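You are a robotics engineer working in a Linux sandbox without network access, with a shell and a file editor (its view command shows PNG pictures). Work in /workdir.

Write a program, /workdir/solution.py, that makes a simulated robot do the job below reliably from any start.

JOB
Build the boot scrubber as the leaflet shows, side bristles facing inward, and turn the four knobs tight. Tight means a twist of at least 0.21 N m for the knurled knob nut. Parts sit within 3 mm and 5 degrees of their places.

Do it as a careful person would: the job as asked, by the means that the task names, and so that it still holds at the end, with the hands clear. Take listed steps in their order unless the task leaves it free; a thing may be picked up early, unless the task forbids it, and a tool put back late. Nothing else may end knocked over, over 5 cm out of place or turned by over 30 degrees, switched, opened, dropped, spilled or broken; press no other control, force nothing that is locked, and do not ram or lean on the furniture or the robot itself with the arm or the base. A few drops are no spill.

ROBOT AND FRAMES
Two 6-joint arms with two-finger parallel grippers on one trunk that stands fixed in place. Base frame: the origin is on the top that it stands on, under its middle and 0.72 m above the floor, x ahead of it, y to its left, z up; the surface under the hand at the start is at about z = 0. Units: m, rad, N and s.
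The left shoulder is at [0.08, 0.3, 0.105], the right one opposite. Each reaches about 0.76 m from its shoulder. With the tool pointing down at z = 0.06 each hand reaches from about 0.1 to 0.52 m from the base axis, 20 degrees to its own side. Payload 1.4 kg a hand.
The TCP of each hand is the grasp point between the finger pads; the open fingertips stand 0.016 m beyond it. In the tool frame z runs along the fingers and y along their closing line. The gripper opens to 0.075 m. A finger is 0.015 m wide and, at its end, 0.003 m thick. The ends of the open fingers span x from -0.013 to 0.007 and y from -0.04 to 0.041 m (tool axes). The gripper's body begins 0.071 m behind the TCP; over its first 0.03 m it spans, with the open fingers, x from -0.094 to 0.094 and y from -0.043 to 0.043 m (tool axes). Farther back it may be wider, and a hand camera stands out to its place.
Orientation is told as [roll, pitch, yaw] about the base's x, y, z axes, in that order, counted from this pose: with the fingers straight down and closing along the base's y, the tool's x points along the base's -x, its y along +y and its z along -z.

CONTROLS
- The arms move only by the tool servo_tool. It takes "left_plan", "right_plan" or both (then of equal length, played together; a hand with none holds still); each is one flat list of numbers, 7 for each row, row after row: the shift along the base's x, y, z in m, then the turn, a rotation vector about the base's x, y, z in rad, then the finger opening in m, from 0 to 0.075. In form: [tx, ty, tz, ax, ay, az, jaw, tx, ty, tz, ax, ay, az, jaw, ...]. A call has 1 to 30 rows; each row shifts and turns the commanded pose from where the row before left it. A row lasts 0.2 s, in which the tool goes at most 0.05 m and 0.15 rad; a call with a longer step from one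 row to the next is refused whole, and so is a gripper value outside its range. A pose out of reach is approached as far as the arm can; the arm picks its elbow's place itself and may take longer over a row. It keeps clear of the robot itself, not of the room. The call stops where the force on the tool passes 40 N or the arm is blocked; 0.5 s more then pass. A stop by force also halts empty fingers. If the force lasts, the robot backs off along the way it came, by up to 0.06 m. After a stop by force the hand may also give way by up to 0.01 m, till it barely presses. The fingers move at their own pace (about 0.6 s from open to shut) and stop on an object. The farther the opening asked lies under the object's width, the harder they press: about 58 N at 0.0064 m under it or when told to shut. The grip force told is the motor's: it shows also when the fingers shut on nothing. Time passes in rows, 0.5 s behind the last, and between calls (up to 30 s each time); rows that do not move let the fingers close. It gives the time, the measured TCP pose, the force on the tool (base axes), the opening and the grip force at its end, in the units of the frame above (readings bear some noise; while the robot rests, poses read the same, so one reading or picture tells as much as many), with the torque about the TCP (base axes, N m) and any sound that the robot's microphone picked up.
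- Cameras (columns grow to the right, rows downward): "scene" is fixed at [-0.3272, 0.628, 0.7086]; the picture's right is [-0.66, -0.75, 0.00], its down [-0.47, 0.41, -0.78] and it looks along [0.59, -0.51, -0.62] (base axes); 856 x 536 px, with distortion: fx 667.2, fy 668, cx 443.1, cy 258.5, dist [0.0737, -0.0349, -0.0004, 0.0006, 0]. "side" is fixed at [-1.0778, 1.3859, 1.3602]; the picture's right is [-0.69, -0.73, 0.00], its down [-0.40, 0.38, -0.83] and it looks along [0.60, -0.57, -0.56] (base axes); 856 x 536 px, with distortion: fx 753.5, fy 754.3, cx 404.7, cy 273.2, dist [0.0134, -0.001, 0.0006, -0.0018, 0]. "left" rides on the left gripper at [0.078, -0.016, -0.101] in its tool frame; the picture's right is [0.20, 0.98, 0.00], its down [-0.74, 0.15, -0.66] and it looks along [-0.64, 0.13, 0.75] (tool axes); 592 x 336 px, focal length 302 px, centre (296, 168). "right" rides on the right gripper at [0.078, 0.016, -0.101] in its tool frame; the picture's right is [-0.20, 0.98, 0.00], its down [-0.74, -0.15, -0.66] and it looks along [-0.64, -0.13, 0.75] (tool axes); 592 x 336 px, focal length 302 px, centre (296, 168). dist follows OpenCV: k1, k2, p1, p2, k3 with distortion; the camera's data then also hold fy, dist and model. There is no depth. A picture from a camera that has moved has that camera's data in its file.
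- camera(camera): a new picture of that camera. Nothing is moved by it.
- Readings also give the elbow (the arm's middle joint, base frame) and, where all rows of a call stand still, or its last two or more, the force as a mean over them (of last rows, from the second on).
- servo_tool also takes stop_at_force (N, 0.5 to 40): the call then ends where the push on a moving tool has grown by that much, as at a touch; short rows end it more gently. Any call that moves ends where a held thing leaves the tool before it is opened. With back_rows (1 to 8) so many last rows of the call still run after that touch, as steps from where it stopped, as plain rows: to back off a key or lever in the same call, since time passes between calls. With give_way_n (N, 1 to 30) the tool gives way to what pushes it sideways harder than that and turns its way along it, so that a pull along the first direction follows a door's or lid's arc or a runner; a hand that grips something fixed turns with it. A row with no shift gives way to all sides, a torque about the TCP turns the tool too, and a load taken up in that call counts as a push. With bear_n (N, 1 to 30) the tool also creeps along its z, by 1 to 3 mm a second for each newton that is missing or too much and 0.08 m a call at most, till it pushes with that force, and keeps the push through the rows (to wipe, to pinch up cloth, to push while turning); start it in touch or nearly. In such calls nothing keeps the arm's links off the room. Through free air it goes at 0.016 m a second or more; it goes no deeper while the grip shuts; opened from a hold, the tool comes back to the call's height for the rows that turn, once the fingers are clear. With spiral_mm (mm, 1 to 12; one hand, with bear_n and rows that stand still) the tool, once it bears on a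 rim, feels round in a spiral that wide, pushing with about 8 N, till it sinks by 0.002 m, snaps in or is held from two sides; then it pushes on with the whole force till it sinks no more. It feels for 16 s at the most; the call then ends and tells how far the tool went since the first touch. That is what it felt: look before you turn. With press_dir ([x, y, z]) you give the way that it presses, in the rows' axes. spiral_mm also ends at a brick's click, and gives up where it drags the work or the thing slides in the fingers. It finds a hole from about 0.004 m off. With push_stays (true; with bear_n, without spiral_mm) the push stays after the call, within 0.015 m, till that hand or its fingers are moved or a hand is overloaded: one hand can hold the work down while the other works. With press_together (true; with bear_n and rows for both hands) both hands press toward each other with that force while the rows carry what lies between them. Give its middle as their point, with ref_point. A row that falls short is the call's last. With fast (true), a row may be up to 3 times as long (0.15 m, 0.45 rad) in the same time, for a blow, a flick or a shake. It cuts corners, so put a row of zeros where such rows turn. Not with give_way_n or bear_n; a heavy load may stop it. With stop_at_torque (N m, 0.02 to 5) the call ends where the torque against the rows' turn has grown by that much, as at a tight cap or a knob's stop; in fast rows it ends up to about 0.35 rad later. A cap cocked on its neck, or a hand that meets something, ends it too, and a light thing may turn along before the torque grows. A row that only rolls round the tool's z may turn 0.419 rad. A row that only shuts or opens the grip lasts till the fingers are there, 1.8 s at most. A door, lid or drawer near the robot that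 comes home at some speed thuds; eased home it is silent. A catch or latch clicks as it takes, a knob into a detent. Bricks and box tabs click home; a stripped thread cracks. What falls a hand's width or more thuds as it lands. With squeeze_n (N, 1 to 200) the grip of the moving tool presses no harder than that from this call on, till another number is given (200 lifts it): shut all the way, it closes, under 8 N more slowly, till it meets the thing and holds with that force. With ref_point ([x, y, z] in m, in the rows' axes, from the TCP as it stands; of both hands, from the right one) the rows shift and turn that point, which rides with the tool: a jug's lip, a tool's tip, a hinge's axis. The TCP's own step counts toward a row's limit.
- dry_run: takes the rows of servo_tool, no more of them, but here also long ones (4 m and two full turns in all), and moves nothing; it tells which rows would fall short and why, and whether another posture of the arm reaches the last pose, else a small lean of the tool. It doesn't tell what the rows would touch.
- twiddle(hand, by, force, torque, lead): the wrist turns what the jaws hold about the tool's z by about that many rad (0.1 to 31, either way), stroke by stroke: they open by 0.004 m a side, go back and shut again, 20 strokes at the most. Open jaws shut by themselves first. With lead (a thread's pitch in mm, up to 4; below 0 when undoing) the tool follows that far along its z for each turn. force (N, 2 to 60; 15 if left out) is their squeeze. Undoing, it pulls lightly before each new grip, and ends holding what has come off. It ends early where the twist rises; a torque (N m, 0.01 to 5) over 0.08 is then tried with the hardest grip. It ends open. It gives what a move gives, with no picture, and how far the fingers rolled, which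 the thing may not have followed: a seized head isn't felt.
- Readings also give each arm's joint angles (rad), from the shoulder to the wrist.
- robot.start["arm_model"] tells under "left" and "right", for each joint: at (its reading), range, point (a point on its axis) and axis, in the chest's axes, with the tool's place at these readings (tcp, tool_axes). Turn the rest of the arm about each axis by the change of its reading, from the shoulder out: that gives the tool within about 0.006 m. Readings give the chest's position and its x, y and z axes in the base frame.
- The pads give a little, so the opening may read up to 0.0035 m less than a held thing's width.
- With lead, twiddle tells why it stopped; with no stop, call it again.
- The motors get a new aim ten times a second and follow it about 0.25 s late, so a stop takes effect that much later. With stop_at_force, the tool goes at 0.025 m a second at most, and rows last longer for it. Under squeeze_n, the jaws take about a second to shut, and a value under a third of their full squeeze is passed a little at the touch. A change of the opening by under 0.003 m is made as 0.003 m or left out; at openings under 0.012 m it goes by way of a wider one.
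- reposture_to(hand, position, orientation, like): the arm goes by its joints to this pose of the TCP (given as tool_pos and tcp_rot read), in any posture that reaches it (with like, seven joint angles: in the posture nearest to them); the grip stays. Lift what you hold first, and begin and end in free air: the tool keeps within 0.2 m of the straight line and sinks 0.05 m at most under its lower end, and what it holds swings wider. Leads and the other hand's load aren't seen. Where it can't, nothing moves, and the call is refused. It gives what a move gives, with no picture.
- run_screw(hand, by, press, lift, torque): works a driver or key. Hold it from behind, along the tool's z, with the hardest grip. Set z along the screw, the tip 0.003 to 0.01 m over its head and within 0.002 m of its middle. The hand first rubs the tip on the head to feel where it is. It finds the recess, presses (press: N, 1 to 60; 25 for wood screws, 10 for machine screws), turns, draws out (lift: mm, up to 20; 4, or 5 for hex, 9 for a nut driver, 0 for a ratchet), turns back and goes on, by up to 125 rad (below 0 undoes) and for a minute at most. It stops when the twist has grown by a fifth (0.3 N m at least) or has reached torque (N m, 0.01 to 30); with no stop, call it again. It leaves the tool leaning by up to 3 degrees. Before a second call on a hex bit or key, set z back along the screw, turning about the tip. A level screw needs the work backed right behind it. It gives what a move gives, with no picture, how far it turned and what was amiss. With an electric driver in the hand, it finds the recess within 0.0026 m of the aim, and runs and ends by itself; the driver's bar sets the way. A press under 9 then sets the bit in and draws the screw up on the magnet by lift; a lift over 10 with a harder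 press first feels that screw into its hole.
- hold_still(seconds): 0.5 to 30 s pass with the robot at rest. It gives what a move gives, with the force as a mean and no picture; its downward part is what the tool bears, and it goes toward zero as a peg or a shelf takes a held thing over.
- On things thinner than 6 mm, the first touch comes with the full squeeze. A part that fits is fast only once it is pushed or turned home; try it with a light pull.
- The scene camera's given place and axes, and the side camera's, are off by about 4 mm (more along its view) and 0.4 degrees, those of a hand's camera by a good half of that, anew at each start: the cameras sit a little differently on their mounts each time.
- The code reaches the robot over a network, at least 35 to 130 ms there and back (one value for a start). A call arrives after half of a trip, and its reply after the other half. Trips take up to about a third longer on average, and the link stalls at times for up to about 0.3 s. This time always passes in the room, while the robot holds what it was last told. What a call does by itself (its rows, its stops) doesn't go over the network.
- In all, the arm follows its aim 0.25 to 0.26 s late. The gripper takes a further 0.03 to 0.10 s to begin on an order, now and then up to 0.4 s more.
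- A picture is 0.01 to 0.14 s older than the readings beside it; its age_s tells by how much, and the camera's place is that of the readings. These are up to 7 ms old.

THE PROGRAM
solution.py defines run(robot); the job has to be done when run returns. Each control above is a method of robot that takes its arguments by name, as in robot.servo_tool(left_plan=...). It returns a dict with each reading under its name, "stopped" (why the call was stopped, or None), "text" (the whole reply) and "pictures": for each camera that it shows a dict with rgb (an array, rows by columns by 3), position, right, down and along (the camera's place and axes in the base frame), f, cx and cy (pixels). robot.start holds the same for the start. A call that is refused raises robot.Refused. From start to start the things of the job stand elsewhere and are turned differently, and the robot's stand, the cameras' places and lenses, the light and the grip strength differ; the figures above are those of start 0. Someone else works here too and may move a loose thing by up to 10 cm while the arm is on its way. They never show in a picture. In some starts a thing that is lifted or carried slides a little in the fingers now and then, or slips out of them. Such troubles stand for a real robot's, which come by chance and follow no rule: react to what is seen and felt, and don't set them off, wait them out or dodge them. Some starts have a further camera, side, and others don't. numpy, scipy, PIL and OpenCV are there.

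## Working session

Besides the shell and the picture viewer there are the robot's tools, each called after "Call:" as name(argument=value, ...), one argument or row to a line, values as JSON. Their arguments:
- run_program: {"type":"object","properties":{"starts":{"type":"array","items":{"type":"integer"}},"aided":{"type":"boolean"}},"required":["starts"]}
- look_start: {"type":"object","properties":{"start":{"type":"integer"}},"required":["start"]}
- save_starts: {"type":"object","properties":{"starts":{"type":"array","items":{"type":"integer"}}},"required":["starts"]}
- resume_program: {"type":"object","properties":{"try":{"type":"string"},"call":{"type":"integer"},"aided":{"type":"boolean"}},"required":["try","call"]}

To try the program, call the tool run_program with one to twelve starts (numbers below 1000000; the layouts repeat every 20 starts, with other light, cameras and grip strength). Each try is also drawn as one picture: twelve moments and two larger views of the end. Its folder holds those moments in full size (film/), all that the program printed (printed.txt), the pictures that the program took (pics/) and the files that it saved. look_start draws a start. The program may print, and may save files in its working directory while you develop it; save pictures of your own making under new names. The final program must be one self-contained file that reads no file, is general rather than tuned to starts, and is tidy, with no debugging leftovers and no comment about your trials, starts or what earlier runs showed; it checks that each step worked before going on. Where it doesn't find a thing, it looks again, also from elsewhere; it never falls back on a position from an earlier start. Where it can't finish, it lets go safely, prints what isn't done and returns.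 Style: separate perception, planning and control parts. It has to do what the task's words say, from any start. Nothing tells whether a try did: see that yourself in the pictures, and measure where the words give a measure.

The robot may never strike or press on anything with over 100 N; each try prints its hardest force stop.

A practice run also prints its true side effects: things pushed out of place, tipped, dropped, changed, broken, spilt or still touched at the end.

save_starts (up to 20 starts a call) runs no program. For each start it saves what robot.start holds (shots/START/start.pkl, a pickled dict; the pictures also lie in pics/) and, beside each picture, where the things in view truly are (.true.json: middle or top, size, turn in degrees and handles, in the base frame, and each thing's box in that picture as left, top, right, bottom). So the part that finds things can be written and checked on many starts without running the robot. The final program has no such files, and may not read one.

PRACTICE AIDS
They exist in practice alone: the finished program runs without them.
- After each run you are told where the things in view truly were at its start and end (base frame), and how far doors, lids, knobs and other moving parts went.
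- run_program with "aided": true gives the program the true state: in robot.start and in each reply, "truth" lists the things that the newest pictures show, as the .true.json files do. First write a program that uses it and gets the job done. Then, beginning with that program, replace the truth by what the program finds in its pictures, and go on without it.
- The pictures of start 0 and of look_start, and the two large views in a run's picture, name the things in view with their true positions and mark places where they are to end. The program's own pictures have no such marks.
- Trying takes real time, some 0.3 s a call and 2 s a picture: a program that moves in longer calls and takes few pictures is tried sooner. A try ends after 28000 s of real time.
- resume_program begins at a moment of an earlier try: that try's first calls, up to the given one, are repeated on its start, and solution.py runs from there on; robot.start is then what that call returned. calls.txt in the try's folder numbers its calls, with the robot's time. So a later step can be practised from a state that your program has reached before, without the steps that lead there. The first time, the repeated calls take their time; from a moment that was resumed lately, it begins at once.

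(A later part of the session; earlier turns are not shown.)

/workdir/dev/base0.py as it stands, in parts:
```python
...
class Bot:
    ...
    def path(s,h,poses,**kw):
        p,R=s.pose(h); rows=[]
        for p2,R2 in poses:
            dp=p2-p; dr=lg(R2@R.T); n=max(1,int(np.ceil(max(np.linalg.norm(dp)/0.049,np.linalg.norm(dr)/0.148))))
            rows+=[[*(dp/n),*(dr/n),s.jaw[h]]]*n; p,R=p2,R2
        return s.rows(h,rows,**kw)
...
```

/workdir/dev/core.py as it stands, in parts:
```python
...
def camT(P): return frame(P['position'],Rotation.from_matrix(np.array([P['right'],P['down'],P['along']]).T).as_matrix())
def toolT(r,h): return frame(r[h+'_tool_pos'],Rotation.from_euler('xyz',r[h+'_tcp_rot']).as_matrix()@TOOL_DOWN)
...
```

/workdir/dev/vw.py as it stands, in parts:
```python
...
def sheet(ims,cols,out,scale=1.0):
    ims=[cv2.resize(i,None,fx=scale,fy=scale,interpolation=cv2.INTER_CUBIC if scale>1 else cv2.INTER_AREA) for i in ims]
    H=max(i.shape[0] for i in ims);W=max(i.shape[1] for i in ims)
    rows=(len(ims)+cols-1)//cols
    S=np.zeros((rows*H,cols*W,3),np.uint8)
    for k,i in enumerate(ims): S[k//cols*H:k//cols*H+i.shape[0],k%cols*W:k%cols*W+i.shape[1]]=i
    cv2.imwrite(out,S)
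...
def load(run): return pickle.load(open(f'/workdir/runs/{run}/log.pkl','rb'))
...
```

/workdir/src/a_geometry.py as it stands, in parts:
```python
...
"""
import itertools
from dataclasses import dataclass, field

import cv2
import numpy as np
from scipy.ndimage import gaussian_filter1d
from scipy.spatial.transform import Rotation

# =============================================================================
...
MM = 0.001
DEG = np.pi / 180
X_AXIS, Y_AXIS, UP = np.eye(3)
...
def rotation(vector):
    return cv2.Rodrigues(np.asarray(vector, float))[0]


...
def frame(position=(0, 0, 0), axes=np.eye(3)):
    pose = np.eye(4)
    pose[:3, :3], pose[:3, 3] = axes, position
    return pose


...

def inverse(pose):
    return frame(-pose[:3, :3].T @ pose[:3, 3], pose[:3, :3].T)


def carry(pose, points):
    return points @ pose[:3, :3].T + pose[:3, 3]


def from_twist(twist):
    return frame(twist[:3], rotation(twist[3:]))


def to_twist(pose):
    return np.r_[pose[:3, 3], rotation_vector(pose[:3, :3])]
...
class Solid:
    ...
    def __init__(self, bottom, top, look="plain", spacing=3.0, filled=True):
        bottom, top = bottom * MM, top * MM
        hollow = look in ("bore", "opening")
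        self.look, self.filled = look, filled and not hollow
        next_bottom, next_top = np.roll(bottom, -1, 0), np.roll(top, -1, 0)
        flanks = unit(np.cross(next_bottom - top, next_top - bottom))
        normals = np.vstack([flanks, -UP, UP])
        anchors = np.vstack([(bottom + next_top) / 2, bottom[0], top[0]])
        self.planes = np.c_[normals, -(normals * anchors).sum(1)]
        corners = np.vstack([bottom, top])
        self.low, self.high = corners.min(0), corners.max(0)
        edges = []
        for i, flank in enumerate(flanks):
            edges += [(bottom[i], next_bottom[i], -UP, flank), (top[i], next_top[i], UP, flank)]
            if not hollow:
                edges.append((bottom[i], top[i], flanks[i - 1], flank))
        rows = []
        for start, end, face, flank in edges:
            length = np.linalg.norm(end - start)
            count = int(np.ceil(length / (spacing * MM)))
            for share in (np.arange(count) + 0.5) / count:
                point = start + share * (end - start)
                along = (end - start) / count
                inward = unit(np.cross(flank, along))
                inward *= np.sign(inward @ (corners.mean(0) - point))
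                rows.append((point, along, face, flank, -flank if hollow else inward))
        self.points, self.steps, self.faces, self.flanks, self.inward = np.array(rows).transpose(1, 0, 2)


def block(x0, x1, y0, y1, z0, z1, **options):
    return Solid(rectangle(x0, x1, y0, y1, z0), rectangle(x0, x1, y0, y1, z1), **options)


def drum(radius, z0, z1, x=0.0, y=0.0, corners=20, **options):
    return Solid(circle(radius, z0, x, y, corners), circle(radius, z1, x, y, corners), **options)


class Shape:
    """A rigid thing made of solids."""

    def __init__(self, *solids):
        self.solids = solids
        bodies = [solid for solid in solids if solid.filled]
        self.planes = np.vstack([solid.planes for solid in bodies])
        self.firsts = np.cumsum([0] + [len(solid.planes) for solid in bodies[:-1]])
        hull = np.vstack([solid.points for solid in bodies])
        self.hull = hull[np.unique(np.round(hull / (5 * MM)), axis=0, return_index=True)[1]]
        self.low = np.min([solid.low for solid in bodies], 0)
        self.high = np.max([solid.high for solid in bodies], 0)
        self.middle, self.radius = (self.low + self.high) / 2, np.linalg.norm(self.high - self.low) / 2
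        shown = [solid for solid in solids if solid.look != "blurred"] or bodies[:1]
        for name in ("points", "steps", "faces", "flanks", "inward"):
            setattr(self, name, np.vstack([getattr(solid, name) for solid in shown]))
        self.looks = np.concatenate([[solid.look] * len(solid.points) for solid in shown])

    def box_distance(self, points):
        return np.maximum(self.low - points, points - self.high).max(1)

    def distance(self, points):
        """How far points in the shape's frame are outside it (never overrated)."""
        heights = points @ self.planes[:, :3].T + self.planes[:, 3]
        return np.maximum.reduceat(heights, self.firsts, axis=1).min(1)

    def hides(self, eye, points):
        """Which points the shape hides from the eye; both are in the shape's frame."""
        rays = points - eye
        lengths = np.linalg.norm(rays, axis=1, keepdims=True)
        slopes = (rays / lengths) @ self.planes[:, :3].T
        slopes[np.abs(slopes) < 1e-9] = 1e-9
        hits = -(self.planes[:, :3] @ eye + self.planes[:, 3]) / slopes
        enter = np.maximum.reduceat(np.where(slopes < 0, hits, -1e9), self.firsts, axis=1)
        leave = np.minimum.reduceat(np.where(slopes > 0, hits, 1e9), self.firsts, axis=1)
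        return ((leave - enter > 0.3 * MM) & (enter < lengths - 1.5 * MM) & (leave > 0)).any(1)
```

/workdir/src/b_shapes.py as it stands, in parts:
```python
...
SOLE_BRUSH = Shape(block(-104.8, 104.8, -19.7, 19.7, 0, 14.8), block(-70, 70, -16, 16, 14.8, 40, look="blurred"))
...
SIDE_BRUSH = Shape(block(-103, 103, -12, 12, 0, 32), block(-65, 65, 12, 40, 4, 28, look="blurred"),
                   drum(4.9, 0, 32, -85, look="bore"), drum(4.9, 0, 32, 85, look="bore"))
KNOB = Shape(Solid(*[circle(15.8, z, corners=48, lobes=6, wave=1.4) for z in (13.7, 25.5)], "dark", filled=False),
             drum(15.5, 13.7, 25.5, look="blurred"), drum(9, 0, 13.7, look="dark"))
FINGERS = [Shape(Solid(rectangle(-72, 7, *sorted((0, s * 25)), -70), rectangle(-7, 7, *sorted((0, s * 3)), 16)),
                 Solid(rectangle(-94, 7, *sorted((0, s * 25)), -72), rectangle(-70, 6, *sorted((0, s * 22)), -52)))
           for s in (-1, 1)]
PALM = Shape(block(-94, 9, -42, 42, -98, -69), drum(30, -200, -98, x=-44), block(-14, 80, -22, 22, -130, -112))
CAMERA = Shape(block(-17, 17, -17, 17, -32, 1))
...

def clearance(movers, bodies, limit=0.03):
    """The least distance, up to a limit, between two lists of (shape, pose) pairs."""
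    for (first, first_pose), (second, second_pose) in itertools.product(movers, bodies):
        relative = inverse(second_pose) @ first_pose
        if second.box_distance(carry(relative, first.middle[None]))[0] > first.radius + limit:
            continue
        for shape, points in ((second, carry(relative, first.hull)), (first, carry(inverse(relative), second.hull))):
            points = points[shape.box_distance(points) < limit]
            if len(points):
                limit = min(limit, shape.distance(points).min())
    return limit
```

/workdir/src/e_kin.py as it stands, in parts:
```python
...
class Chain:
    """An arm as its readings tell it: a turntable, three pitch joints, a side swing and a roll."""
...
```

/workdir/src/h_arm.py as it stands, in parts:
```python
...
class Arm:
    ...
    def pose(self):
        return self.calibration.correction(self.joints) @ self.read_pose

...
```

```bash
cd /workdir; cat dev/geo1.py dev/vw.py dev/cal3.py; ls shots/0 shots/0/pics; cat shots/0/pics/*scene.true.json | head -60
```

```text
import sys; sys.path.insert(0,'/workdir/dev')
from eng0 import *; from vw import *
G0=dict(pt=0.008,px=0.129,py=0.124,qx=0.130,qy=0.125,sp=0.050,rb=0.0046,rt=0.002,rh=0.0062,rl=0.101,ex=0.108,eb=0.003,et=0.0017,eh=0.0062,el=0.081,sx=0.085,sy=0.100,sr=0.0038,tr=0.0038,top=0.127,tl=0.013)
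def model(g,eye):
    B=[frustum(np.zeros(2),np.array([g['qx'],g['qy']]),np.array([g['px'],g['py']]),0,g['pt'])]
    for k in(-1.5,-.5,.5,1.5): B.append(frustum(np.array([0,k*g['sp']]),np.array([g['rl'],g['rb']]),np.array([g['rl'],g['rt']]),g['pt'],g['pt']+g['rh']))
    for k in(-1,1): B.append(frustum(np.array([k*g['ex'],0]),np.array([g['eb'],g['el']]),np.array([g['et'],g['el']]),g['pt'],g['pt']+g['eh']))
    P=[];T=[];N1=[];N2=[];K=[];PL=[]
    for bi,V in enumerate(B):
        pl=box_planes(V);PL.append(pl)
        for a,b,f1,f2 in BOXE:
            L=np.linalg.norm(V[b]-V[a])
            if L<0.02: continue
            n=40 if bi==0 else 24
            P.append(V[a]+((np.arange(n)+.5)/n)[:,None]*(V[b]-V[a]));T.append(np.tile((V[b]-V[a])/L,(n,1)))
            n1=pl[f1,:3] if (f1 or bi==0) else np.array([0,0,1.])
            N1.append(np.tile(n1,(n,1)));N2.append(np.tile(pl[f2,:3],(n,1)));K.append(np.full(n,(0 if bi==0 else 1 if f1 else 2)))
    for a in(-1,1):
        for b in(-1,1):
            c=np.array([a*g['sx'],b*g['sy'],0]); v=eye-c; v[2]=0; v/=np.linalg.norm(v); w=np.array([-v[1],v[0],0])
            for s in(-1,1):
                for z,r in((np.linspace(0.015,0.105,16),g['sr']),(g['top']-np.linspace(0.002,0.010,4),g['tr'])):
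                    n=len(z);P.append(c+s*w*r+z[:,None]*[0,0,1]);T.append(np.tile([0,0,1.],(n,1)));N1.append(np.tile(v,(n,1)));N2.append(np.tile(-v,(n,1)));K.append(np.full(n,3))
            an=np.linspace(-1.1,1.1,7); d=-np.cos(an)[:,None]*v+np.sin(an)[:,None]*w
            P.append(c+d*g['tr']+[0,0,g['top']]);T.append(np.cross([0,0,1.],d));N1.append(np.tile([0,0,1.],(7,1)));N2.append(d);K.append(np.full(7,4))
            d=-d
            P.append(c+d*g['sr']+[0,0,g['pt']]);T.append(np.cross([0,0,1.],d));N1.append(np.tile([0,0,-1.],(7,1)));N2.append(d);K.append(np.full(7,5))
    return [np.concatenate(x) for x in(P,T,N1,N2,K)]+[np.array(PL)]
def pix(P,Xc): return np.c_[P['cx']+P['f']*Xc[:,0]/Xc[:,2],P['cy']+P['f']*Xc[:,1]/Xc[:,2]]
FM={'left':[(205,95),(0,255),(0,336),(180,336),(215,110)]}
def fmask(cam):
    m=np.zeros((336,592),np.uint8)
    for poly in([(200,88),(0,250),(0,336),(190,336),(225,100)],[(365,120),(345,290),(280,300),(260,336),(560,336),(500,235),(395,120)],[(0,322),(592,322),(592,336),(0,336)]):
        cv2.fillPoly(m,[np.array(poly)],1)
    return m if cam=='left' else m[:,::-1]
def samples(g,Tbc,P,cam):
    X,T,N1,N2,K,PL=model(g,Tbc[:3,3]); eye=Tbc[:3,3]; Tcb=inv(Tbc)
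    v=eye-X; v/=np.linalg.norm(v,axis=1)[:,None]; f1=(N1*v).sum(1); f2=(N2*v).sum(1)
    ok=np.where(K==2,f2>0.1,(f1>0.05)|(f2>0.05))
    Xc=ap(Tcb,X); ok&=Xc[:,2]>0.03; u=pix(P,Xc); ok&=(u[:,0]>4)&(u[:,0]<587)&(u[:,1]>4)&(u[:,1]<331)
    ui=np.clip(u,0,[591,335]).astype(int); ok&=fmask(cam)[ui[:,1],ui[:,0]]==0
    ok&=~blocked(PL,eye,X)
    t=pix(P,ap(Tcb,X+1e-4*T))-u; t/=np.linalg.norm(t,axis=1)[:,None]; n=np.c_[-t[:,1],t[:,0]]
    # direction into the side face (face 2): brighter away from it
    into=np.cross(N2,T); into*=np.where(K==2,np.sign(into[:,2]),-np.sign(into[:,2]))[:,None]
    s=np.sign(((pix(P,ap(Tcb,X+1e-4*into))-u)*n).sum(1))
    pol=np.where((K<=2)&(f2>0.1)&((f1>0)|(K==2)),-s,0)
    ok&=~((K==1)&(f2<0.1))
    return X,u,n,pol,ok,K
def jac(P,Xc,n):
    z=Xc[:,2]; a=P['f']*np.c_[n[:,0]/z,n[:,1]/z,-(n[:,0]*Xc[:,0]+n[:,1]*Xc[:,1])/z**2]
    return np.c_[-a,-np.cross(Xc,a)]   # camera moved by ex(d) in its own frame
def coarse(g,Tbc,P,cam):
    img=cv2.GaussianBlur(P['rgb'].astype(np.float32),(0,0),1.3); l=np.log(img.mean(2)+20)
    gx=cv2.Sobel(l,cv2.CV_32F,1,0)/8;gy=cv2.Sobel(l,cv2.CV_32F,0,1)/8
    best=(-1,None)
    for rz in np.radians(np.arange(-6,6.1,1)):
        T=Tbc@ex(np.array([0,0,0,0,0,rz])); X,u,n,pol,ok,K=samples(g,T,P,cam); ok&=K<=2
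        u=u[ok];n=n[ok];pol=pol[ok]
        dx,dy=np.meshgrid(np.arange(-30,31,1.5),np.arange(-30,31,1.5)); 
        mx=(u[None,:,0]+dx.reshape(-1,1)).astype(np.float32);my=(u[None,:,1]+dy.reshape(-1,1)).astype(np.float32)
        gn=cv2.remap(gx,mx,my,1)*n[:,0]+cv2.remap(gy,mx,my,1)*n[:,1]
        sc=np.tanh(np.where(pol==0,np.abs(gn)*0.7,gn*pol)/0.04).sum(1); i=sc.argmax()
        if sc[i]>best[0]: best=(sc[i],T@ex(np.array([0,0,0,dy.ravel()[i]/P['f']*0.9,-dx.ravel()[i]/P['f']*0.9,0])))
    return best[1]
def fit(g,Tbc,T0,P,cam,sigs=(3,2,1.5,1,1)):
    img=P['rgb'].astype(np.float32); W0=np.diag(1/np.array([.008]*3+[.06]*3)**2)
    for sig in sigs:
        X,u,n,pol,ok,K=samples(g,Tbc,P,cam); X,u,n,pol=X[ok],u[ok],n[ok],pol[ok]
        off,w=find_edges(img,u,n,pol,sig); tgt=(u*n).sum(1)+off
        for it in range(4):
            Xc=ap(inv(Tbc),X); r=tgt-(pix(P,Xc)*n).sum(1); J=jac(P,Xc,n)
            ww=w/(1+(r/(0.5*sig))**2)
            H=J.T@(J*ww[:,None]); d=np.linalg.solve(H+W0,J.T@(ww*r)-W0@lg6(inv(T0)@Tbc)); Tbc=Tbc@ex(d)
    return Tbc,dict(ok=ok,n=n,tgt=tgt,ww=ww,r=r,J=J,H=H,K=K[ok],u=u,w=w)
if __name__=='__main__':
    D=[]
    for s in(0,1,2,16):
        for l in load(f'004_start{s}')['log'][:32]:
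            B=T_([0.375 if s==16 else 0.325,0.058,0]); T0=inv(B)@camT(l['pic'])
            D.append(dict(s=s,l=l,B=B,T0=T0,T=coarse(G0,T0,l['pic'],l['cam'])))
    g=dict(G0); keys=[k for k in g if k not in('tl','rl','el','sp')]
    for it in range(5):
        A=np.zeros((len(keys),)*2);b=np.zeros(len(keys));sc=[]
        for d in D:
            P=d['l']['pic']; d['T'],f=fit(g,d['T'],d['T0'],P,d['l']['cam'],(3,2,1.5,1) if it<2 else (1,1)); d['f']=f
            d['q']=f['ww'].sum()/max(len(f['ww']),1); sc.append(d['q'])
            if d['q']<0.35: continue
            X=model(g,d['T'][:3,3])[0][f['ok']]; u0=(pix(P,ap(inv(d['T']),X))*f['n']).sum(1); Jg=[]
            for k in keys:
                g2=dict(g);g2[k]+=1e-4; Jg.append(((pix(P,ap(inv(d['T']),model(g2,d['T'][:3,3])[0][f['ok']]))*f['n']).sum(1)-u0)/1e-4)
            Jg=np.array(Jg).T; W=f['ww'][:,None]; Hc=np.linalg.inv(f['H']+np.eye(6)*10); C=Jg.T@(W*f['J'])
            A+=Jg.T@(W*Jg)-C@Hc@C.T; b+=Jg.T@(f['ww']*f['r'])-C@Hc@(f['J'].T@(f['ww']*f['r']))
        dg=np.linalg.solve(A+np.eye(len(keys))*1e3,b)*1.5
        for k,v in zip(keys,dg): g[k]+=v
        print(np.round(np.percentile(sc,[5,25,50,90]),2),{k:round(float(v)*1000,2) for k,v in g.items()},flush=True)
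    pickle.dump((g,D),open('/workdir/dev/geo1.pkl','wb'))
import cv2, numpy as np, pickle, sys
def sheet(ims,cols,out,scale=1.0):
    ims=[cv2.resize(i,None,fx=scale,fy=scale,interpolation=cv2.INTER_CUBIC if scale>1 else cv2.INTER_AREA) for i in ims]
    H=max(i.shape[0] for i in ims);W=max(i.shape[1] for i in ims)
    rows=(len(ims)+cols-1)//cols
    S=np.zeros((rows*H,cols*W,3),np.uint8)
    for k,i in enumerate(ims): S[k//cols*H:k//cols*H+i.shape[0],k%cols*W:k%cols*W+i.shape[1]]=i
    cv2.imwrite(out,S)
def bgr(P,txt=None):
    i=np.ascontiguousarray(P['rgb'][:,:,::-1])
    if txt is not None: cv2.putText(i,str(txt),(3,i.shape[0]-6),0,0.6,(0,255,255),2)
    return i
def load(run): return pickle.load(open(f'/workdir/runs/{run}/log.pkl','rb'))
def proj(P,X):
    R=np.array([P['right'],P['down'],P['along']]); c=(np.atleast_2d(X)-P['position'])@R.T
    return np.c_[P['cx']+P['f']*c[:,0]/c[:,2],P['cy']+P['f']*c[:,1]/c[:,2]]
def box_edges(c,s):
    c=np.array(c);s=np.array(s)/2;E=[]
    for a in range(3):
        for u in(-1,1):
            for v in(-1,1):
                p=np.zeros(3);p[(a+1)%3]=u;p[(a+2)%3]=v;q=p.copy();p[a]=-1;q[a]=1
                E.append((c+p*s,c+q*s))
    return E
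def draw(im,P,E,col=(0,0,255),sc=1):
    for a,b in E:
        X=a+np.linspace(0,1,12)[:,None]*(b-a)
        X=X[(X-P['position'])@P['along']>0.02]
        if len(X)<2: continue
        u=(proj(P,X)+0.5)*sc-0.5
        cv2.polylines(im,[np.round(u*16).astype(np.int32)],False,col,1,cv2.LINE_AA,4)
def rect(P,x0,x1,y0,y1,z,res=0.0004):
    xs=np.arange(x1,x0,-res);ys=np.arange(y1,y0,-res)
    X,Y=np.meshgrid(xs,ys,indexing='ij')
    u=proj(P,np.c_[X.ravel(),Y.ravel(),np.full(X.size,z)]).astype(np.float32).reshape(*X.shape,2)
    return cv2.remap(bgr(P),u[...,0],u[...,1],cv2.INTER_CUBIC)
from core import *
O=pickle.load(open('cal2.pkl','rb'))
sc=np.array([MM]*3+[DEG]*3)
groups={}
for o in O: groups.setdefault((o['s'],o['h']),[]).append(o)
for k,G in groups.items():
    c=Calibration(Chain(G[0]['model'],np.array([0,0,.105])))
    for o in G: c.learn(o['q'],o['read'],o['B'],o['seen'],np.linalg.inv(o['I']))
    mount=from_twist(np.mean([to_twist(inverse(o['tool'])@o['read']) for o in G],0))
    for o in G:
        C=c.camera(o['q'],o['read']); o['C']=C
        o['miss']=to_twist(inverse(o['B'])@C@o['seen']); A=adjoint(inverse(o['B'])); J=A@c.sensitivity(o['q'],C)
        o['miss']=o['miss']+J@(c.MEAN*0-c.values); o['J']=J; o['tau']=c.loads(o['q'])[1]
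        o['lever']=adjoint(inverse(o['seen'])); 
        o['dread']=A@adjoint(C)@to_twist(inverse(o['read'])@o['tool']@mount)
        o['dq']=A@adjoint(C)@to_twist(inverse(o['read'])@c.chain.forward(o['q'])[0]@mount)
        _,pts,ax=c.chain.forward(o['q']); o['links']=A[:,:3]@unit(np.diff(np.vstack([pts[1:4],o['tool'][:3,3]]),axis=0)).T
        # tilts of axes
        cols=[]
        for j in range(6):
            u=unit(np.cross(ax[j],ax[j-1] if j in(1,4,5) else (pts[j]-pts[j-1] if j else Y_AXIS))); 
            for w in(u,np.cross(ax[j],u)): cols.append(np.r_[np.cross(pts[j],w),w])
        o['tilts']=A@np.array(cols).T
def evidence(extra,play=(0.15,0.03),jn=0.03,mult=1,fix=None,verbose=False):
    tot=0;E=[];X=[]
    for k,G in groups.items():
        J=np.vstack([np.c_[(o['J']*Calibration.DEVIATION),extra(o)] for o in G]); y=np.concatenate([o['miss']+o['J']@Calibration.MEAN+(fix(o) if fix else 0) for o in G])
        N=np.zeros((len(y),)*2)
        for i,o in enumerate(G): N[6*i:6*i+6,6*i:6*i+6]=np.linalg.inv(o['I'])*mult+o['lever']@spread(*play)@o['lever'].T+(o['J'][:,:6]*(jn*DEG)**2)@o['J'][:,:6].T
        K=J@J.T+N; Ki=np.linalg.inv(K); tot+=-.5*y@Ki@y-.5*np.linalg.slogdet(K)[1]
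        for i in range(len(G)):
            s=slice(6*i,6*i+6); E.append(np.linalg.solve(Ki[s,s],(Ki@y)[s])/sc)
        X.append(-(J.T@Ki@y)[18:])
    if verbose: print(np.array(X))
    return round(tot,1),np.sqrt(np.mean(np.square(E),0))
none=lambda o:np.zeros((6,0))
if __name__=='__main__':
    for mult in(.25,1,3):
      for jn in(0.01,0.03,0.06,0.1): print(mult,jn,evidence(none,jn=jn,mult=mult))
    ex={'dir':lambda o:o['J'][:,:6]*np.sign(o['q']-o['qp'])*0.1*DEG,'sgn':lambda o:o['J'][:,1:4]*np.tanh(o['tau']/.05)*0.2*DEG,'gain':lambda o:o['J'][:,:6]*o['q']*0.005,
     'ripple':lambda o:np.c_[o['J'][:,:6]*np.sin(o['q']),o['J'][:,:6]*np.cos(o['q'])]*0.3*DEG,'ripple2':lambda o:np.c_[o['J'][:,:6]*np.sin(2*o['q']),o['J'][:,:6]*np.cos(2*o['q'])]*0.2*DEG,'links':lambda o:o['links']*MM,'tilts':lambda o:o['tilts']*.2*DEG,
     'focal':lambda o:(np.r_[(inverse(o['seen']))[:3,2]*o['seen'][2,3],0,0,0]*0.005)[:,None],'basetilt':lambda o:np.eye(6)[:,3:5]*.3*DEG}
    print('base',evidence(none,jn=.05))
    for n,f in ex.items(): print(n,evidence(f,jn=.05))
    for a in(.5,1): print('toolread',a,evidence(none,jn=.05,fix=lambda o:a*o['dread']),'qread',evidence(none,jn=.05,fix=lambda o:a*o['dq']))
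shots/0:
pics
start.pkl

shots/0/pics:
000_left.json
000_left.png
000_left.true.json
000_right.json
000_right.png
000_right.true.json
000_scene.json
000_scene.png
000_scene.true.json
000_side.json
000_side.png
000_side.true.json
{"time_s": 0.0, "things": [{"name": "scrubber base", "centre": [0.325, 0.058, 0.064], "size": [0.25, 0.26, 0.128], "yaw": -90.0, "tilt": 0, "foot_top_z": [0.0, 0.129], "box": [335, 157, 550, 335]}, {"name": "red sole brush", "centre": [0.28, 0.233, 0.029], "size": [0.04, 0.21, 0.04], "yaw": -90.0, "tilt": 0, "foot_top_z": [0.009, 0.049], "box": [322, 275, 376, 341]}, {"name": "red sole brush", "centre": [0.28, 0.301, 0.029], "size": [0.04, 0.21, 0.04], "yaw": -90.0, "tilt": 0, "foot_top_z": [0.009, 0.049], "box": [282, 294, 384, 394]}, {"name": "red sole brush", "centre": [0.28, 0.369, 0.029], "size": [0.04, 0.21, 0.04], "yaw": -90.0, "tilt": 0, "foot_top_z": [0.009, 0.049], "box": [241, 314, 347, 422]}, {"name": "scraper bar", "centre": [0.28, 0.434, 0.023], "size": [0.228, 0.024, 0.028], "yaw": 0.0, "tilt": 0, "foot_top_z": [0.009, 0.037], "box": [202, 340, 303, 452]}, {"name": "scraper bar", "centre": [0.28, 0.49, 0.023], "size": [0.228, 0.024, 0.028], "yaw": 0.0, "tilt": 0, "foot_top_z": [0.009, 0.037], "box": [162, 358, 263, 480]}, {"name": "spacer sleeve", "centre": [0.509, 0.372, 0.009], "size": [0.02, 0.02, 0.024], "yaw": 93.0, "tilt": 90, "foot_top_z": [-0.004, 0.022], "box": [205, 277, 224, 295]}, {"name": "spacer sleeve", "centre": [0.507, 0.333, 0.009], "size": [0.02, 0.02, 0.024], "yaw": -98.0, "tilt": 90, "foot_top_z": [-0.004, 0.022], "box": [229, 268, 247, 285]}, {"name": "spacer sleeve", "centre": [0.416, 0.376, 0.021], "size": [0.02, 0.02, 0.024], "yaw": 26.0, "tilt": 0, "foot_top_z": [0.009, 0.033], "box": [231, 302, 248, 323]},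 {"name": "spacer sleeve", "centre": [0.457, 0.503, 0.021], "size": [0.02, 0.02, 0.024], "yaw": -119.0, "tilt": 0, "foot_top_z": [0.009, 0.033], "box": [132, 327, 152, 350]}, {"name": "blue side brush", "centre": [0.28, -0.124, 0.025], "size": [0.052, 0.206, 0.032], "yaw": -90.0, "tilt": 0, "foot_top_z": [0.009, 0.041], "box": [484, 191, 583, 263]}, {"name": "blue side brush", "centre": [0.28, -0.204, 0.025], "size": [0.052, 0.206, 0.032], "yaw": 90.0, "tilt": 0, "foot_top_z": [0.009, 0.041], "box": [526, 170, 624, 238]}, {"name": "yellow side brush", "centre": [0.28, -0.284, 0.025], "size": [0.052, 0.206, 0.032], "yaw": -90.0, "tilt": 0, "foot_top_z": [0.009, 0.041], "box": [544, 161, 643, 226]}, {"name": "yellow side brush", "centre": [0.28, -0.364, 0.025], "size": [0.052, 0.206, 0.032], "yaw": 90.0, "tilt": 0, "foot_top_z": [0.009, 0.041], "box": [580, 143, 676, 204]}, {"name": "knurled knob nut", "centre": [0.445, -0.132, 0.022], "size": [0.033, 0.033, 0.026], "yaw": -90.0, "tilt": 0, "foot_top_z": [0.009, 0.035], "box": [466, 173, 484, 192]}, {"name": "knurled knob nut", "centre": [0.445, -0.202, 0.022], "size": [0.033, 0.033, 0.026], "yaw": -90.0, "tilt": 0, "foot_top_z": [0.009, 0.035], "box": [493, 161, 510, 179]}]}
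```

View /workdir/start0/pics/000_scene.png

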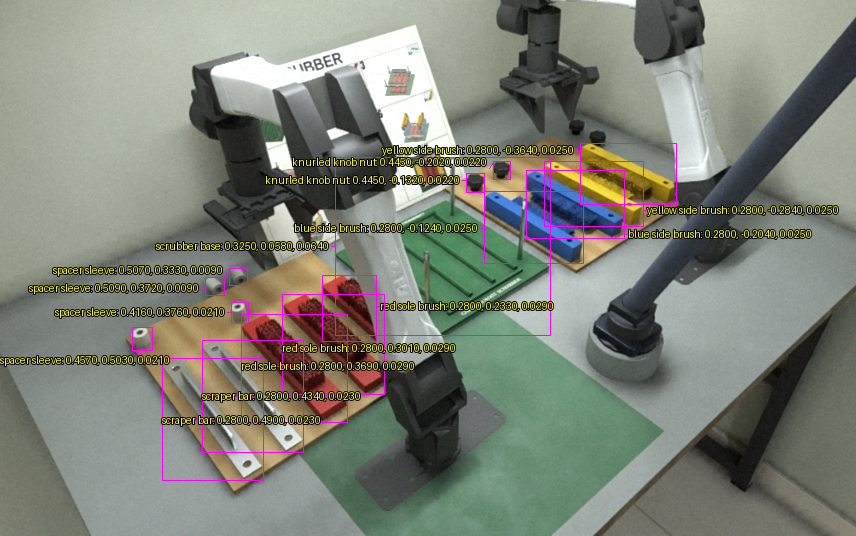

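```bash
cd /workdir/dev; cat > lay.py <<'E'
import json,glob,numpy as np
for s in range(20):
    T={}
    for f in glob.glob(f'/workdir/shots/{s}/pics/*.true.json'):
        for t in json.load(open(f))['things']: T[(t['name'],tuple(t['centre']))]=t
    o=[]
    for (n,c),t in sorted(T.items()):
        k={'scrubber base':'B','red sole brush':'R','scraper bar':'I','spacer sleeve':'s','blue side brush':'U','yellow side brush':'Y','knurled knob nut':'k'}.get(n,n)
        std=(k in 'RIUY' and abs(c[0]-(.33 if s==16 else .28))<.002 and t['tilt']==0 and round(t['yaw'])%90==0)
        if k=='B': continue
        if std and k in 'RI': continue
        if k in 'sk': o.append(f"{k}({c[0]*1000:.0f},{c[1]*1000:.0f}{',z%d'%(c[2]*1000) if abs(c[2]-.0215)>.002 else ''}{',t%d y%d'%(t['tilt'],t['yaw']) if t['tilt'] else ''})")
        elif std: o.append(f"{k}({c[1]*1000:.0f},{t['yaw']:.0f})")
        else: o.append(f"{k}({c[0]*1000:.0f},{c[1]*1000:.0f},{c[2]*1000:.0f},y{t['yaw']:.0f},t{t['tilt']})")
    print(s,' '.join(o))
E
python lay.py; python - <<'E'
import sys; sys.path.insert(0,'/workdir/dev')
from vw import *
ims=[cv2.imread(f'/workdir/shots/{s}/pics/000_scene.png') for s in (1,2,3,4,5,6,7,8,9)]
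sheet(ims,3,'/workdir/v/a.png',0.7)
E
```

```text
0 U(-204,90) U(-124,-90) k(445,-202) k(445,-132) s(416,376) s(457,503) s(507,333,z9,t90 y-98) s(509,372,z9,t90 y93) Y(-364,90) Y(-284,-90)
1 U(-204,90) U(-124,-90) k(435,-150) k(445,-202) s(417,325) s(426,470) s(462,460) s(475,304) Y(-284,-90) Y(317,-447,21,y-124,t5)
2 U(-204,90) U(-124,-90) k(423,-119) k(445,-202) I(239,494,23,y171,t0) s(417,389) s(445,243) s(445,482) s(477,430) Y(-364,90) Y(-284,-90)
3 U(-204,90) U(-124,-90) k(445,-202) k(452,-104) s(411,313) s(416,253) s(462,486) s(485,338) Y(-364,90) Y(-284,-90)
4 U(-204,90) U(-124,-90) k(430,-152) k(445,-202) I(189,526,22,y162,t10) s(338,512) s(437,471) s(487,302) s(511,477,z9,t90 y-88) Y(212,-472,16,y-85,t0) Y(-284,-90)
5 U(258,-199,25,y-95,t0) U(-124,-90) k(440,-191) k(445,-132) s(419,266) s(445,303) s(450,405) s(470,484) Y(-284,-90) Y(370,-432,23,y-3,t4)
6 U(-204,90) U(-124,-90) k(437,-106) k(445,-202) I(264,420,23,y3,t0) I(415,482,23,y5,t0) s(224,490) s(458,244) s(471,426) s(479,323) Y(247,-431,19,y-96,t12) Y(-284,-90)
7 U(263,-208,25,y90,t0) U(263,-128,25,y-90,t0) k(428,-206) k(428,-136) R(263,229,29,y-90,t0) R(263,297,29,y-90,t0) R(263,365,29,y-90,t0) I(263,430,23,y0,t0) I(263,486,23,y0,t0) s(393,362) s(426,535,z9,t90 y-2) s(456,301) s(456,383) Y(262,-368,25,y90,t0) Y(262,-288,25,y-90,t0)
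8 U(-204,90) U(-124,-90) k(445,-202) k(445,-132) I(181,505,23,y167,t0) s(479,445) s(483,316) s(489,395) s(517,513,z9,t90 y103) Y(261,-433,23,y-29,t4) Y(-284,-90)
9 U(-204,90) U(-124,-90) k(445,-202) k(445,-132) R(235,367,29,y85,t0) I(261,524,22,y-27,t8) s(380,371) s(430,253) s(484,410) s(487,467) Y(-284,-90) Y(289,-443,22,y-155,t4)
10 U(-204,90) U(-124,-90) k(442,-117) k(445,-202) I(262,431,23,y-175,t0) s(418,326) s(449,219) s(464,492) s(482,314) Y(-364,90) Y(-284,-90)
11 U(-204,90) U(-124,-90) k(445,-202) k(445,-132) s(440,466) s(441,324) s(478,504) s(486,395) Y(258,-398,25,y110,t0) Y(-284,-90)
12 U(276,-205,25,y90,t0) U(277,-125,25,y-90,t0) k(441,-204) k(450,-158) I(246,525,21,y176,t24) s(433,468) s(459,244) s(483,312) s(483,416) Y(235,-421,23,y-55,t12) Y(276,-285,25,y-90,t0)
13 U(-204,90) U(-124,-90) k(421,-141) k(445,-202) I(193,511,23,y6,t0) s(381,476) s(420,254) s(423,350) s(511,381,z9,t90 y90) Y(255,-398,25,y61,t0) Y(-284,-90)
14 U(261,-207,25,y90,t0) U(262,-127,25,y-90,t0) k(432,-121) k(435,-190) R(265,230,29,y-90,t0) R(265,298,29,y-90,t0) R(266,366,29,y-90,t0) I(266,431,23,y0,t0) I(267,487,23,y0,t0) s(421,285) s(430,239) s(431,410) s(473,470) Y(260,-367,25,y90,t0) Y(260,-287,25,y-90,t0)
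15 U(272,-129,25,y-89,t0) U(273,-209,25,y91,t0) k(434,-109) k(438,-205) R(267,364,29,y-89,t0) R(268,228,29,y-89,t0) R(268,296,29,y-89,t0) I(217,548,7,y2,t113) I(266,429,23,y1,t0) s(413,333) s(425,260) s(435,510) s(505,462,z9,t90 y-90) Y(216,-454,19,y-77,t8) Y(274,-289,25,y-89,t0)
16 U(-204,90) U(-124,-90) k(487,-106) k(494,-180) s(469,323) s(495,243) s(526,465) s(533,315) Y(-364,90) Y(-284,-90)
17 U(-204,90) U(-124,-90) k(438,-139) k(445,-202) R(374,370,29,y90,t0) I(203,416,23,y-180,t0) I(271,517,23,y-146,t0) s(422,477) s(441,241) s(471,471) s(504,321,z9,t90 y88) Y(-284,-90) Y(366,-438,19,y-103,t9)
18 U(-204,90) U(-124,-90) k(420,-200) k(428,-139) s(449,484) s(467,338) s(489,380) s(505,490,z9,t90 y-88) Y(-284,-90) Y(332,-432,20,y-102,t10)
19 U(-204,90) U(-124,-90) k(445,-202) k(445,-132) I(321,502,23,y16,t0) s(425,271) s(464,316) s(468,515) s(473,413) Y(-284,-90) Y(440,-435,16,y85,t0)
```

View /workdir/v/a.png

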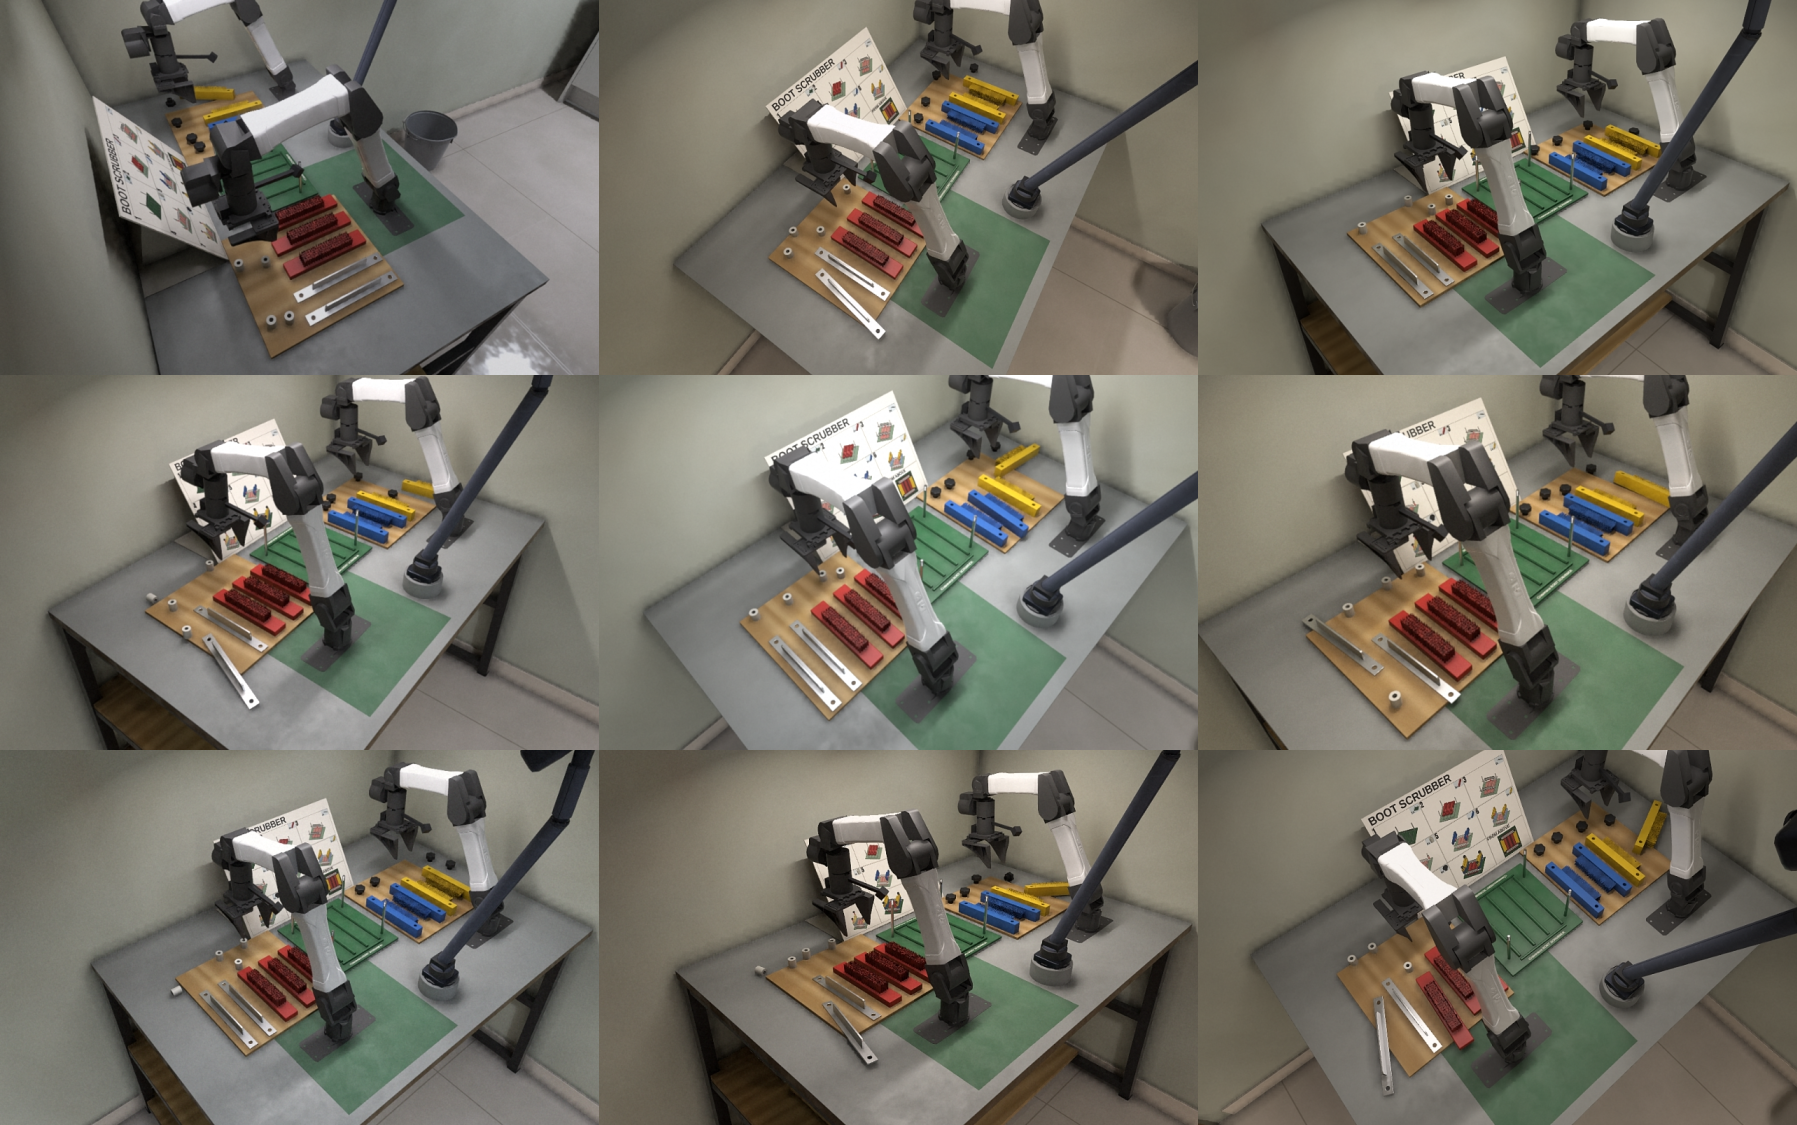

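```bash
cd /workdir; python - <<'E'
import re
p='src/a_geometry.py'; s=open(p).read()
s=s.replace('''import itertools
from dataclasses import dataclass, field

import cv2
import numpy as np
''','''import itertools
from dataclasses import dataclass, field
from functools import cached_property

import cv2
import numpy as np
from scipy import fft
''')
s=s.replace('''        corners = np.vstack([bottom, top])
        self.low, self.high = corners.min(0), corners.max(0)
        edges = []''','''        self.corners = np.vstack([bottom, top])
        edges = []''')
s=s.replace("(corners.mean(0) - point)","(self.corners.mean(0) - point)")
s=s.replace('''        self.points, self.steps, self.faces, self.flanks, self.inward = np.array(rows).transpose(1, 0, 2)
''','''        self.points, self.steps, self.faces, self.flanks, self.inward = np.array(rows).transpose(1, 0, 2)

    def skin(self, spacing):
        """Points all over the surface."""
        def between(a, b):
            return np.linspace(a, b, int(np.linalg.norm(b - a, axis=-1).max() / spacing) + 2)

        rims = np.stack(np.split(self.corners, 2), 1)
        bottom, top = np.concatenate([between(a, b) for a, b in zip(rims, np.roll(rims, -1, 0))]).transpose(1, 0, 2)
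        sheets = between(bottom, top), between(bottom, bottom.mean(0)), between(top, top.mean(0))
        points = np.vstack([self.corners, *np.concatenate(sheets)])
        return points[np.unique(np.round(points / spacing), axis=0, return_index=True)[1]]
''')
a=s.index('        self.solids = solids'); b=s.index('    def hides(')
s=s[:a]+'''        self.solids = solids
        self.bodies = [solid for solid in solids if solid.filled]
        self.planes = np.vstack([solid.planes for solid in self.bodies])
        self.firsts = np.cumsum([0] + [len(solid.planes) for solid in self.bodies[:-1]])
        self.corners = np.vstack([solid.corners for solid in self.bodies])
        self.middle = (self.corners.min(0) + self.corners.max(0)) / 2
        shown = [solid for solid in solids if solid.look != "blurred"]
        for name in ("points", "steps", "faces", "flanks", "inward"):
            setattr(self, name, np.vstack([getattr(solid, name) for solid in shown]))
        self.looks = np.concatenate([[solid.look] * len(solid.points) for solid in shown])

    @cached_property
    def skin(self):
        return np.vstack([self.corners, *[solid.skin(7 * MM) for solid in self.bodies]])

    def distance(self, points):
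        """How far points in the shape's frame are outside it (never overrated)."""
        heights = points @ self.planes[:, :3].T + self.planes[:, 3]
        return np.maximum.reduceat(heights, self.firsts, axis=1).min(1)

'''+s[b:]
s=s.replace('''def inverse(pose):''','''def level(x, y, z, yaw=0.0):
    return frame((x, y, z), rotation(UP * yaw))


def inverse(pose):''')
s=s.replace('''def carry(pose, points):
    return points @ pose[:3, :3].T + pose[:3, 3]
''','''def carry(pose, points):
    return points @ pose[:3, :3].T + pose[:3, 3]


def carry_all(poses, points):
    """The points as each of many poses carries them, in an array (poses, 3, points)."""
    rows = poses[:, :3].reshape(-1, 4).astype(np.float32)
    return (rows @ np.c_[points, np.ones(len(points))].T.astype(np.float32)).reshape(len(poses), 3, -1)
''')
open(p,'w').write(s)
p='src/b_shapes.py'; s=open(p).read()
s=s[:s.index('def clearance')].rstrip()+'\n\n\n'
open(p,'w').write(s)
E
python - <<'E'
import sys; sys.path.insert(0,'/workdir/dev')
from core import *
st=pickle.load(open('/workdir/shots/0/start.pkl','rb'))
print(st.keys()); print({k:v for k,v in st['pictures']['scene'].items() if k!='rgb'})
c=Chain(st['arm_model']['left'],np.array(st['chest position'])); print(c.links,c.limits/DEG,c.flat/DEG,c.foot)
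print(inverse(toolT(st,'left'))@camT(st['pictures']['left']))
for s in (FINGERS[0],PALM,CAMERA,SIDE_BRUSH,SOLE_BRUSH,KNOB): print(len(s.skin))
for s in range(20):
    st=pickle.load(open(f'/workdir/shots/{s}/start.pkl','rb')); print(s,list(st['pictures']),np.round(st['pictures']['scene']['position'],2),st['pictures']['scene']['rgb'].shape,st['pictures']['left']['rgb'].shape,round(st['pictures']['left']['f']),st['chest position'],st['left_tool_pos'],st['right_tool_pos'])
E
```

```text
dict_keys(['stopped', 'text', 'clock', 'left_tool_pos', 'left_tcp_rot', 'left_wrist_force', 'left_wrist_torque', 'left_opening', 'left_finger_force', 'left_joint angles', 'left_elbow', 'right_tool_pos', 'right_tcp_rot', 'right_wrist_force', 'right_wrist_torque', 'right_opening', 'right_finger_force', 'right_joint angles', 'right_elbow', 'chest position', 'chest axes', 'pictures', 'arm_model'])
{'position': array([-0.327,  0.628,  0.709]), 'right': array([-0.657, -0.754,  0.   ]), 'down': array([-0.471,  0.41 , -0.781]), 'along': array([ 0.589, -0.513, -0.624]), 'f': 667.2, 'cx': 443.1, 'cy': 258.5, 'fy': 668.0, 'dist': array([ 0.074, -0.035, -0.   ,  0.001,  0.   ]), 'model': 'radial', 'age_s': 0.066}
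[ 0.02 +0.041j  0.114+0.238j  0.252+0.009j -0.002-0.074j] [[-148.  173.]
 [ -88.  118.]
 [   2.  175.]
 [ -88.   88.]
 [   2.  178.]
 [-118.  118.]] [ 0.   25.67 76.13 79.38 90.    0.  ] [0.06  0.3   0.064]
[[ 0.202 -0.738 -0.644  0.078]
 [ 0.979  0.153  0.133 -0.017]
 [ 0.    -0.657  0.754 -0.101]
 [ 0.     0.     0.     1.   ]]
472
1406
122
876
876
160
0 ['scene', 'right', 'left', 'side'] [-0.33  0.63  0.71] (536, 856, 3) (336, 592, 3) 302 [0.0001, 0.0001, 0.1051] [0.3975, 0.2969, 0.1122] [0.3981, -0.297, 0.1194]
1 ['scene', 'right', 'left', 'side'] [0.54 0.76 0.76] (536, 856, 3) (336, 592, 3) 302 [0.0001, -0.0002, 0.105] [0.3943, 0.2972, 0.1211] [0.3989, -0.2967, 0.1264]
2 ['scene', 'right', 'left', 'side'] [-0.03  0.64  0.89] (536, 856, 3) (336, 592, 3) 302 [0.0, -0.0, 0.105] [0.3967, 0.2967, 0.1136] [0.3979, -0.2974, 0.1201]
3 ['scene', 'right', 'left', 'side'] [-0.53  0.89  0.83] (536, 856, 3) (336, 592, 3) 302 [-0.0, 0.0001, 0.1048] [0.3967, 0.2968, 0.1138] [0.3977, -0.297, 0.1208]
4 ['scene', 'right', 'left', 'side'] [-0.42  1.02  0.86] (536, 856, 3) (336, 592, 3) 302 [-0.0, -0.0001, 0.1052] [0.3986, 0.2967, 0.118] [0.3982, -0.297, 0.1202]
5 ['scene', 'right', 'left', 'side'] [-0.16  0.62  0.87] (536, 856, 3) (336, 592, 3) 302 [-0.0002, 0.0001, 0.1051] [0.3988, 0.2972, 0.1159] [0.3977, -0.2971, 0.1205]
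6 ['scene', 'right', 'left', 'side'] [-0.24  0.7   0.75] (536, 856, 3) (336, 592, 3) 302 [-0.0, -0.0, 0.1049] [0.3974, 0.2965, 0.1132] [0.3983, -0.2971, 0.12]
7 ['scene', 'right', 'left', 'side'] [-0.51  0.87  0.99] (536, 856, 3) (336, 592, 3) 302 [0.0001, -0.0, 0.1051] [0.397, 0.2973, 0.1124] [0.398, -0.2971, 0.1189]
8 ['scene', 'right', 'left', 'side'] [-0.52  1.03  0.72] (536, 856, 3) (336, 592, 3) 302 [0.0001, 0.0, 0.1049] [0.3964, 0.297, 0.1057] [0.3981, -0.2967, 0.1191]
9 ['scene', 'right', 'left', 'side'] [-0.15  0.48  1.04] (536, 856, 3) (336, 592, 3) 302 [0.0001, 0.0, 0.105] [0.3966, 0.2968, 0.1148] [0.3957, -0.297, 0.1222]
10 ['scene', 'right', 'left', 'side'] [-0.06  0.62  0.93] (536, 856, 3) (336, 592, 3) 302 [-0.0, -0.0, 0.105] [0.3985, 0.297, 0.1124] [0.3977, -0.2969, 0.1208]
11 ['scene', 'right', 'left', 'side'] [0.46 1.11 0.99] (536, 856, 3) (336, 592, 3) 302 [-0.0002, 0.0, 0.105] [0.2337, 0.5002, 0.1227] [0.3981, -0.2974, 0.1213]
12 ['scene', 'right', 'left', 'side'] [-0.19  0.84  1.17] (536, 856, 3) (336, 592, 3) 302 [0.0002, 0.0001, 0.105] [0.3979, 0.2967, 0.1137] [0.3975, -0.2973, 0.1213]
13 ['scene', 'right', 'left', 'side'] [0.21 0.61 0.99] (536, 856, 3) (336, 592, 3) 302 [-0.0001, -0.0001, 0.105] [0.3986, 0.2972, 0.1142] [0.3968, -0.297, 0.1219]
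14 ['scene', 'right', 'left', 'side'] [-0.38  0.82  1.07] (536, 856, 3) (336, 592, 3) 302 [-0.0, -0.0, 0.105] [0.3982, 0.2971, 0.1044] [0.3974, -0.2971, 0.122]
15 ['scene', 'right', 'left', 'side'] [-0.46  0.88  0.99] (536, 856, 3) (336, 592, 3) 302 [-0.0, -0.0002, 0.105] [0.3951, 0.2972, 0.1149] [0.3973, -0.2974, 0.1216]
16 ['scene', 'right', 'left', 'side'] [-0.08  0.    0.64] (536, 856, 3) (336, 592, 3) 302 [0.0, -0.0001, 0.1052] [0.3971, 0.2968, 0.1238] [0.3975, -0.2976, 0.1204]
17 ['scene', 'right', 'left', 'side'] [-0.55  0.91  0.92] (536, 856, 3) (336, 592, 3) 302 [0.0001, 0.0, 0.1052] [0.3977, 0.2967, 0.1224] [0.3969, -0.2967, 0.1216]
18 ['scene', 'right', 'left', 'side'] [-0.29  0.71  1.22] (536, 856, 3) (336, 592, 3) 302 [-0.0001, 0.0001, 0.1049] [0.3953, 0.297, 0.1153] [0.3965, -0.2974, 0.1217]
19 ['scene', 'right', 'left', 'side'] [-0.09  0.68  0.86] (536, 856, 3) (336, 592, 3) 302 [0.0001, -0.0002, 0.105] [0.3971, 0.2967, 0.1136] [0.3975, -0.297, 0.1207]
```

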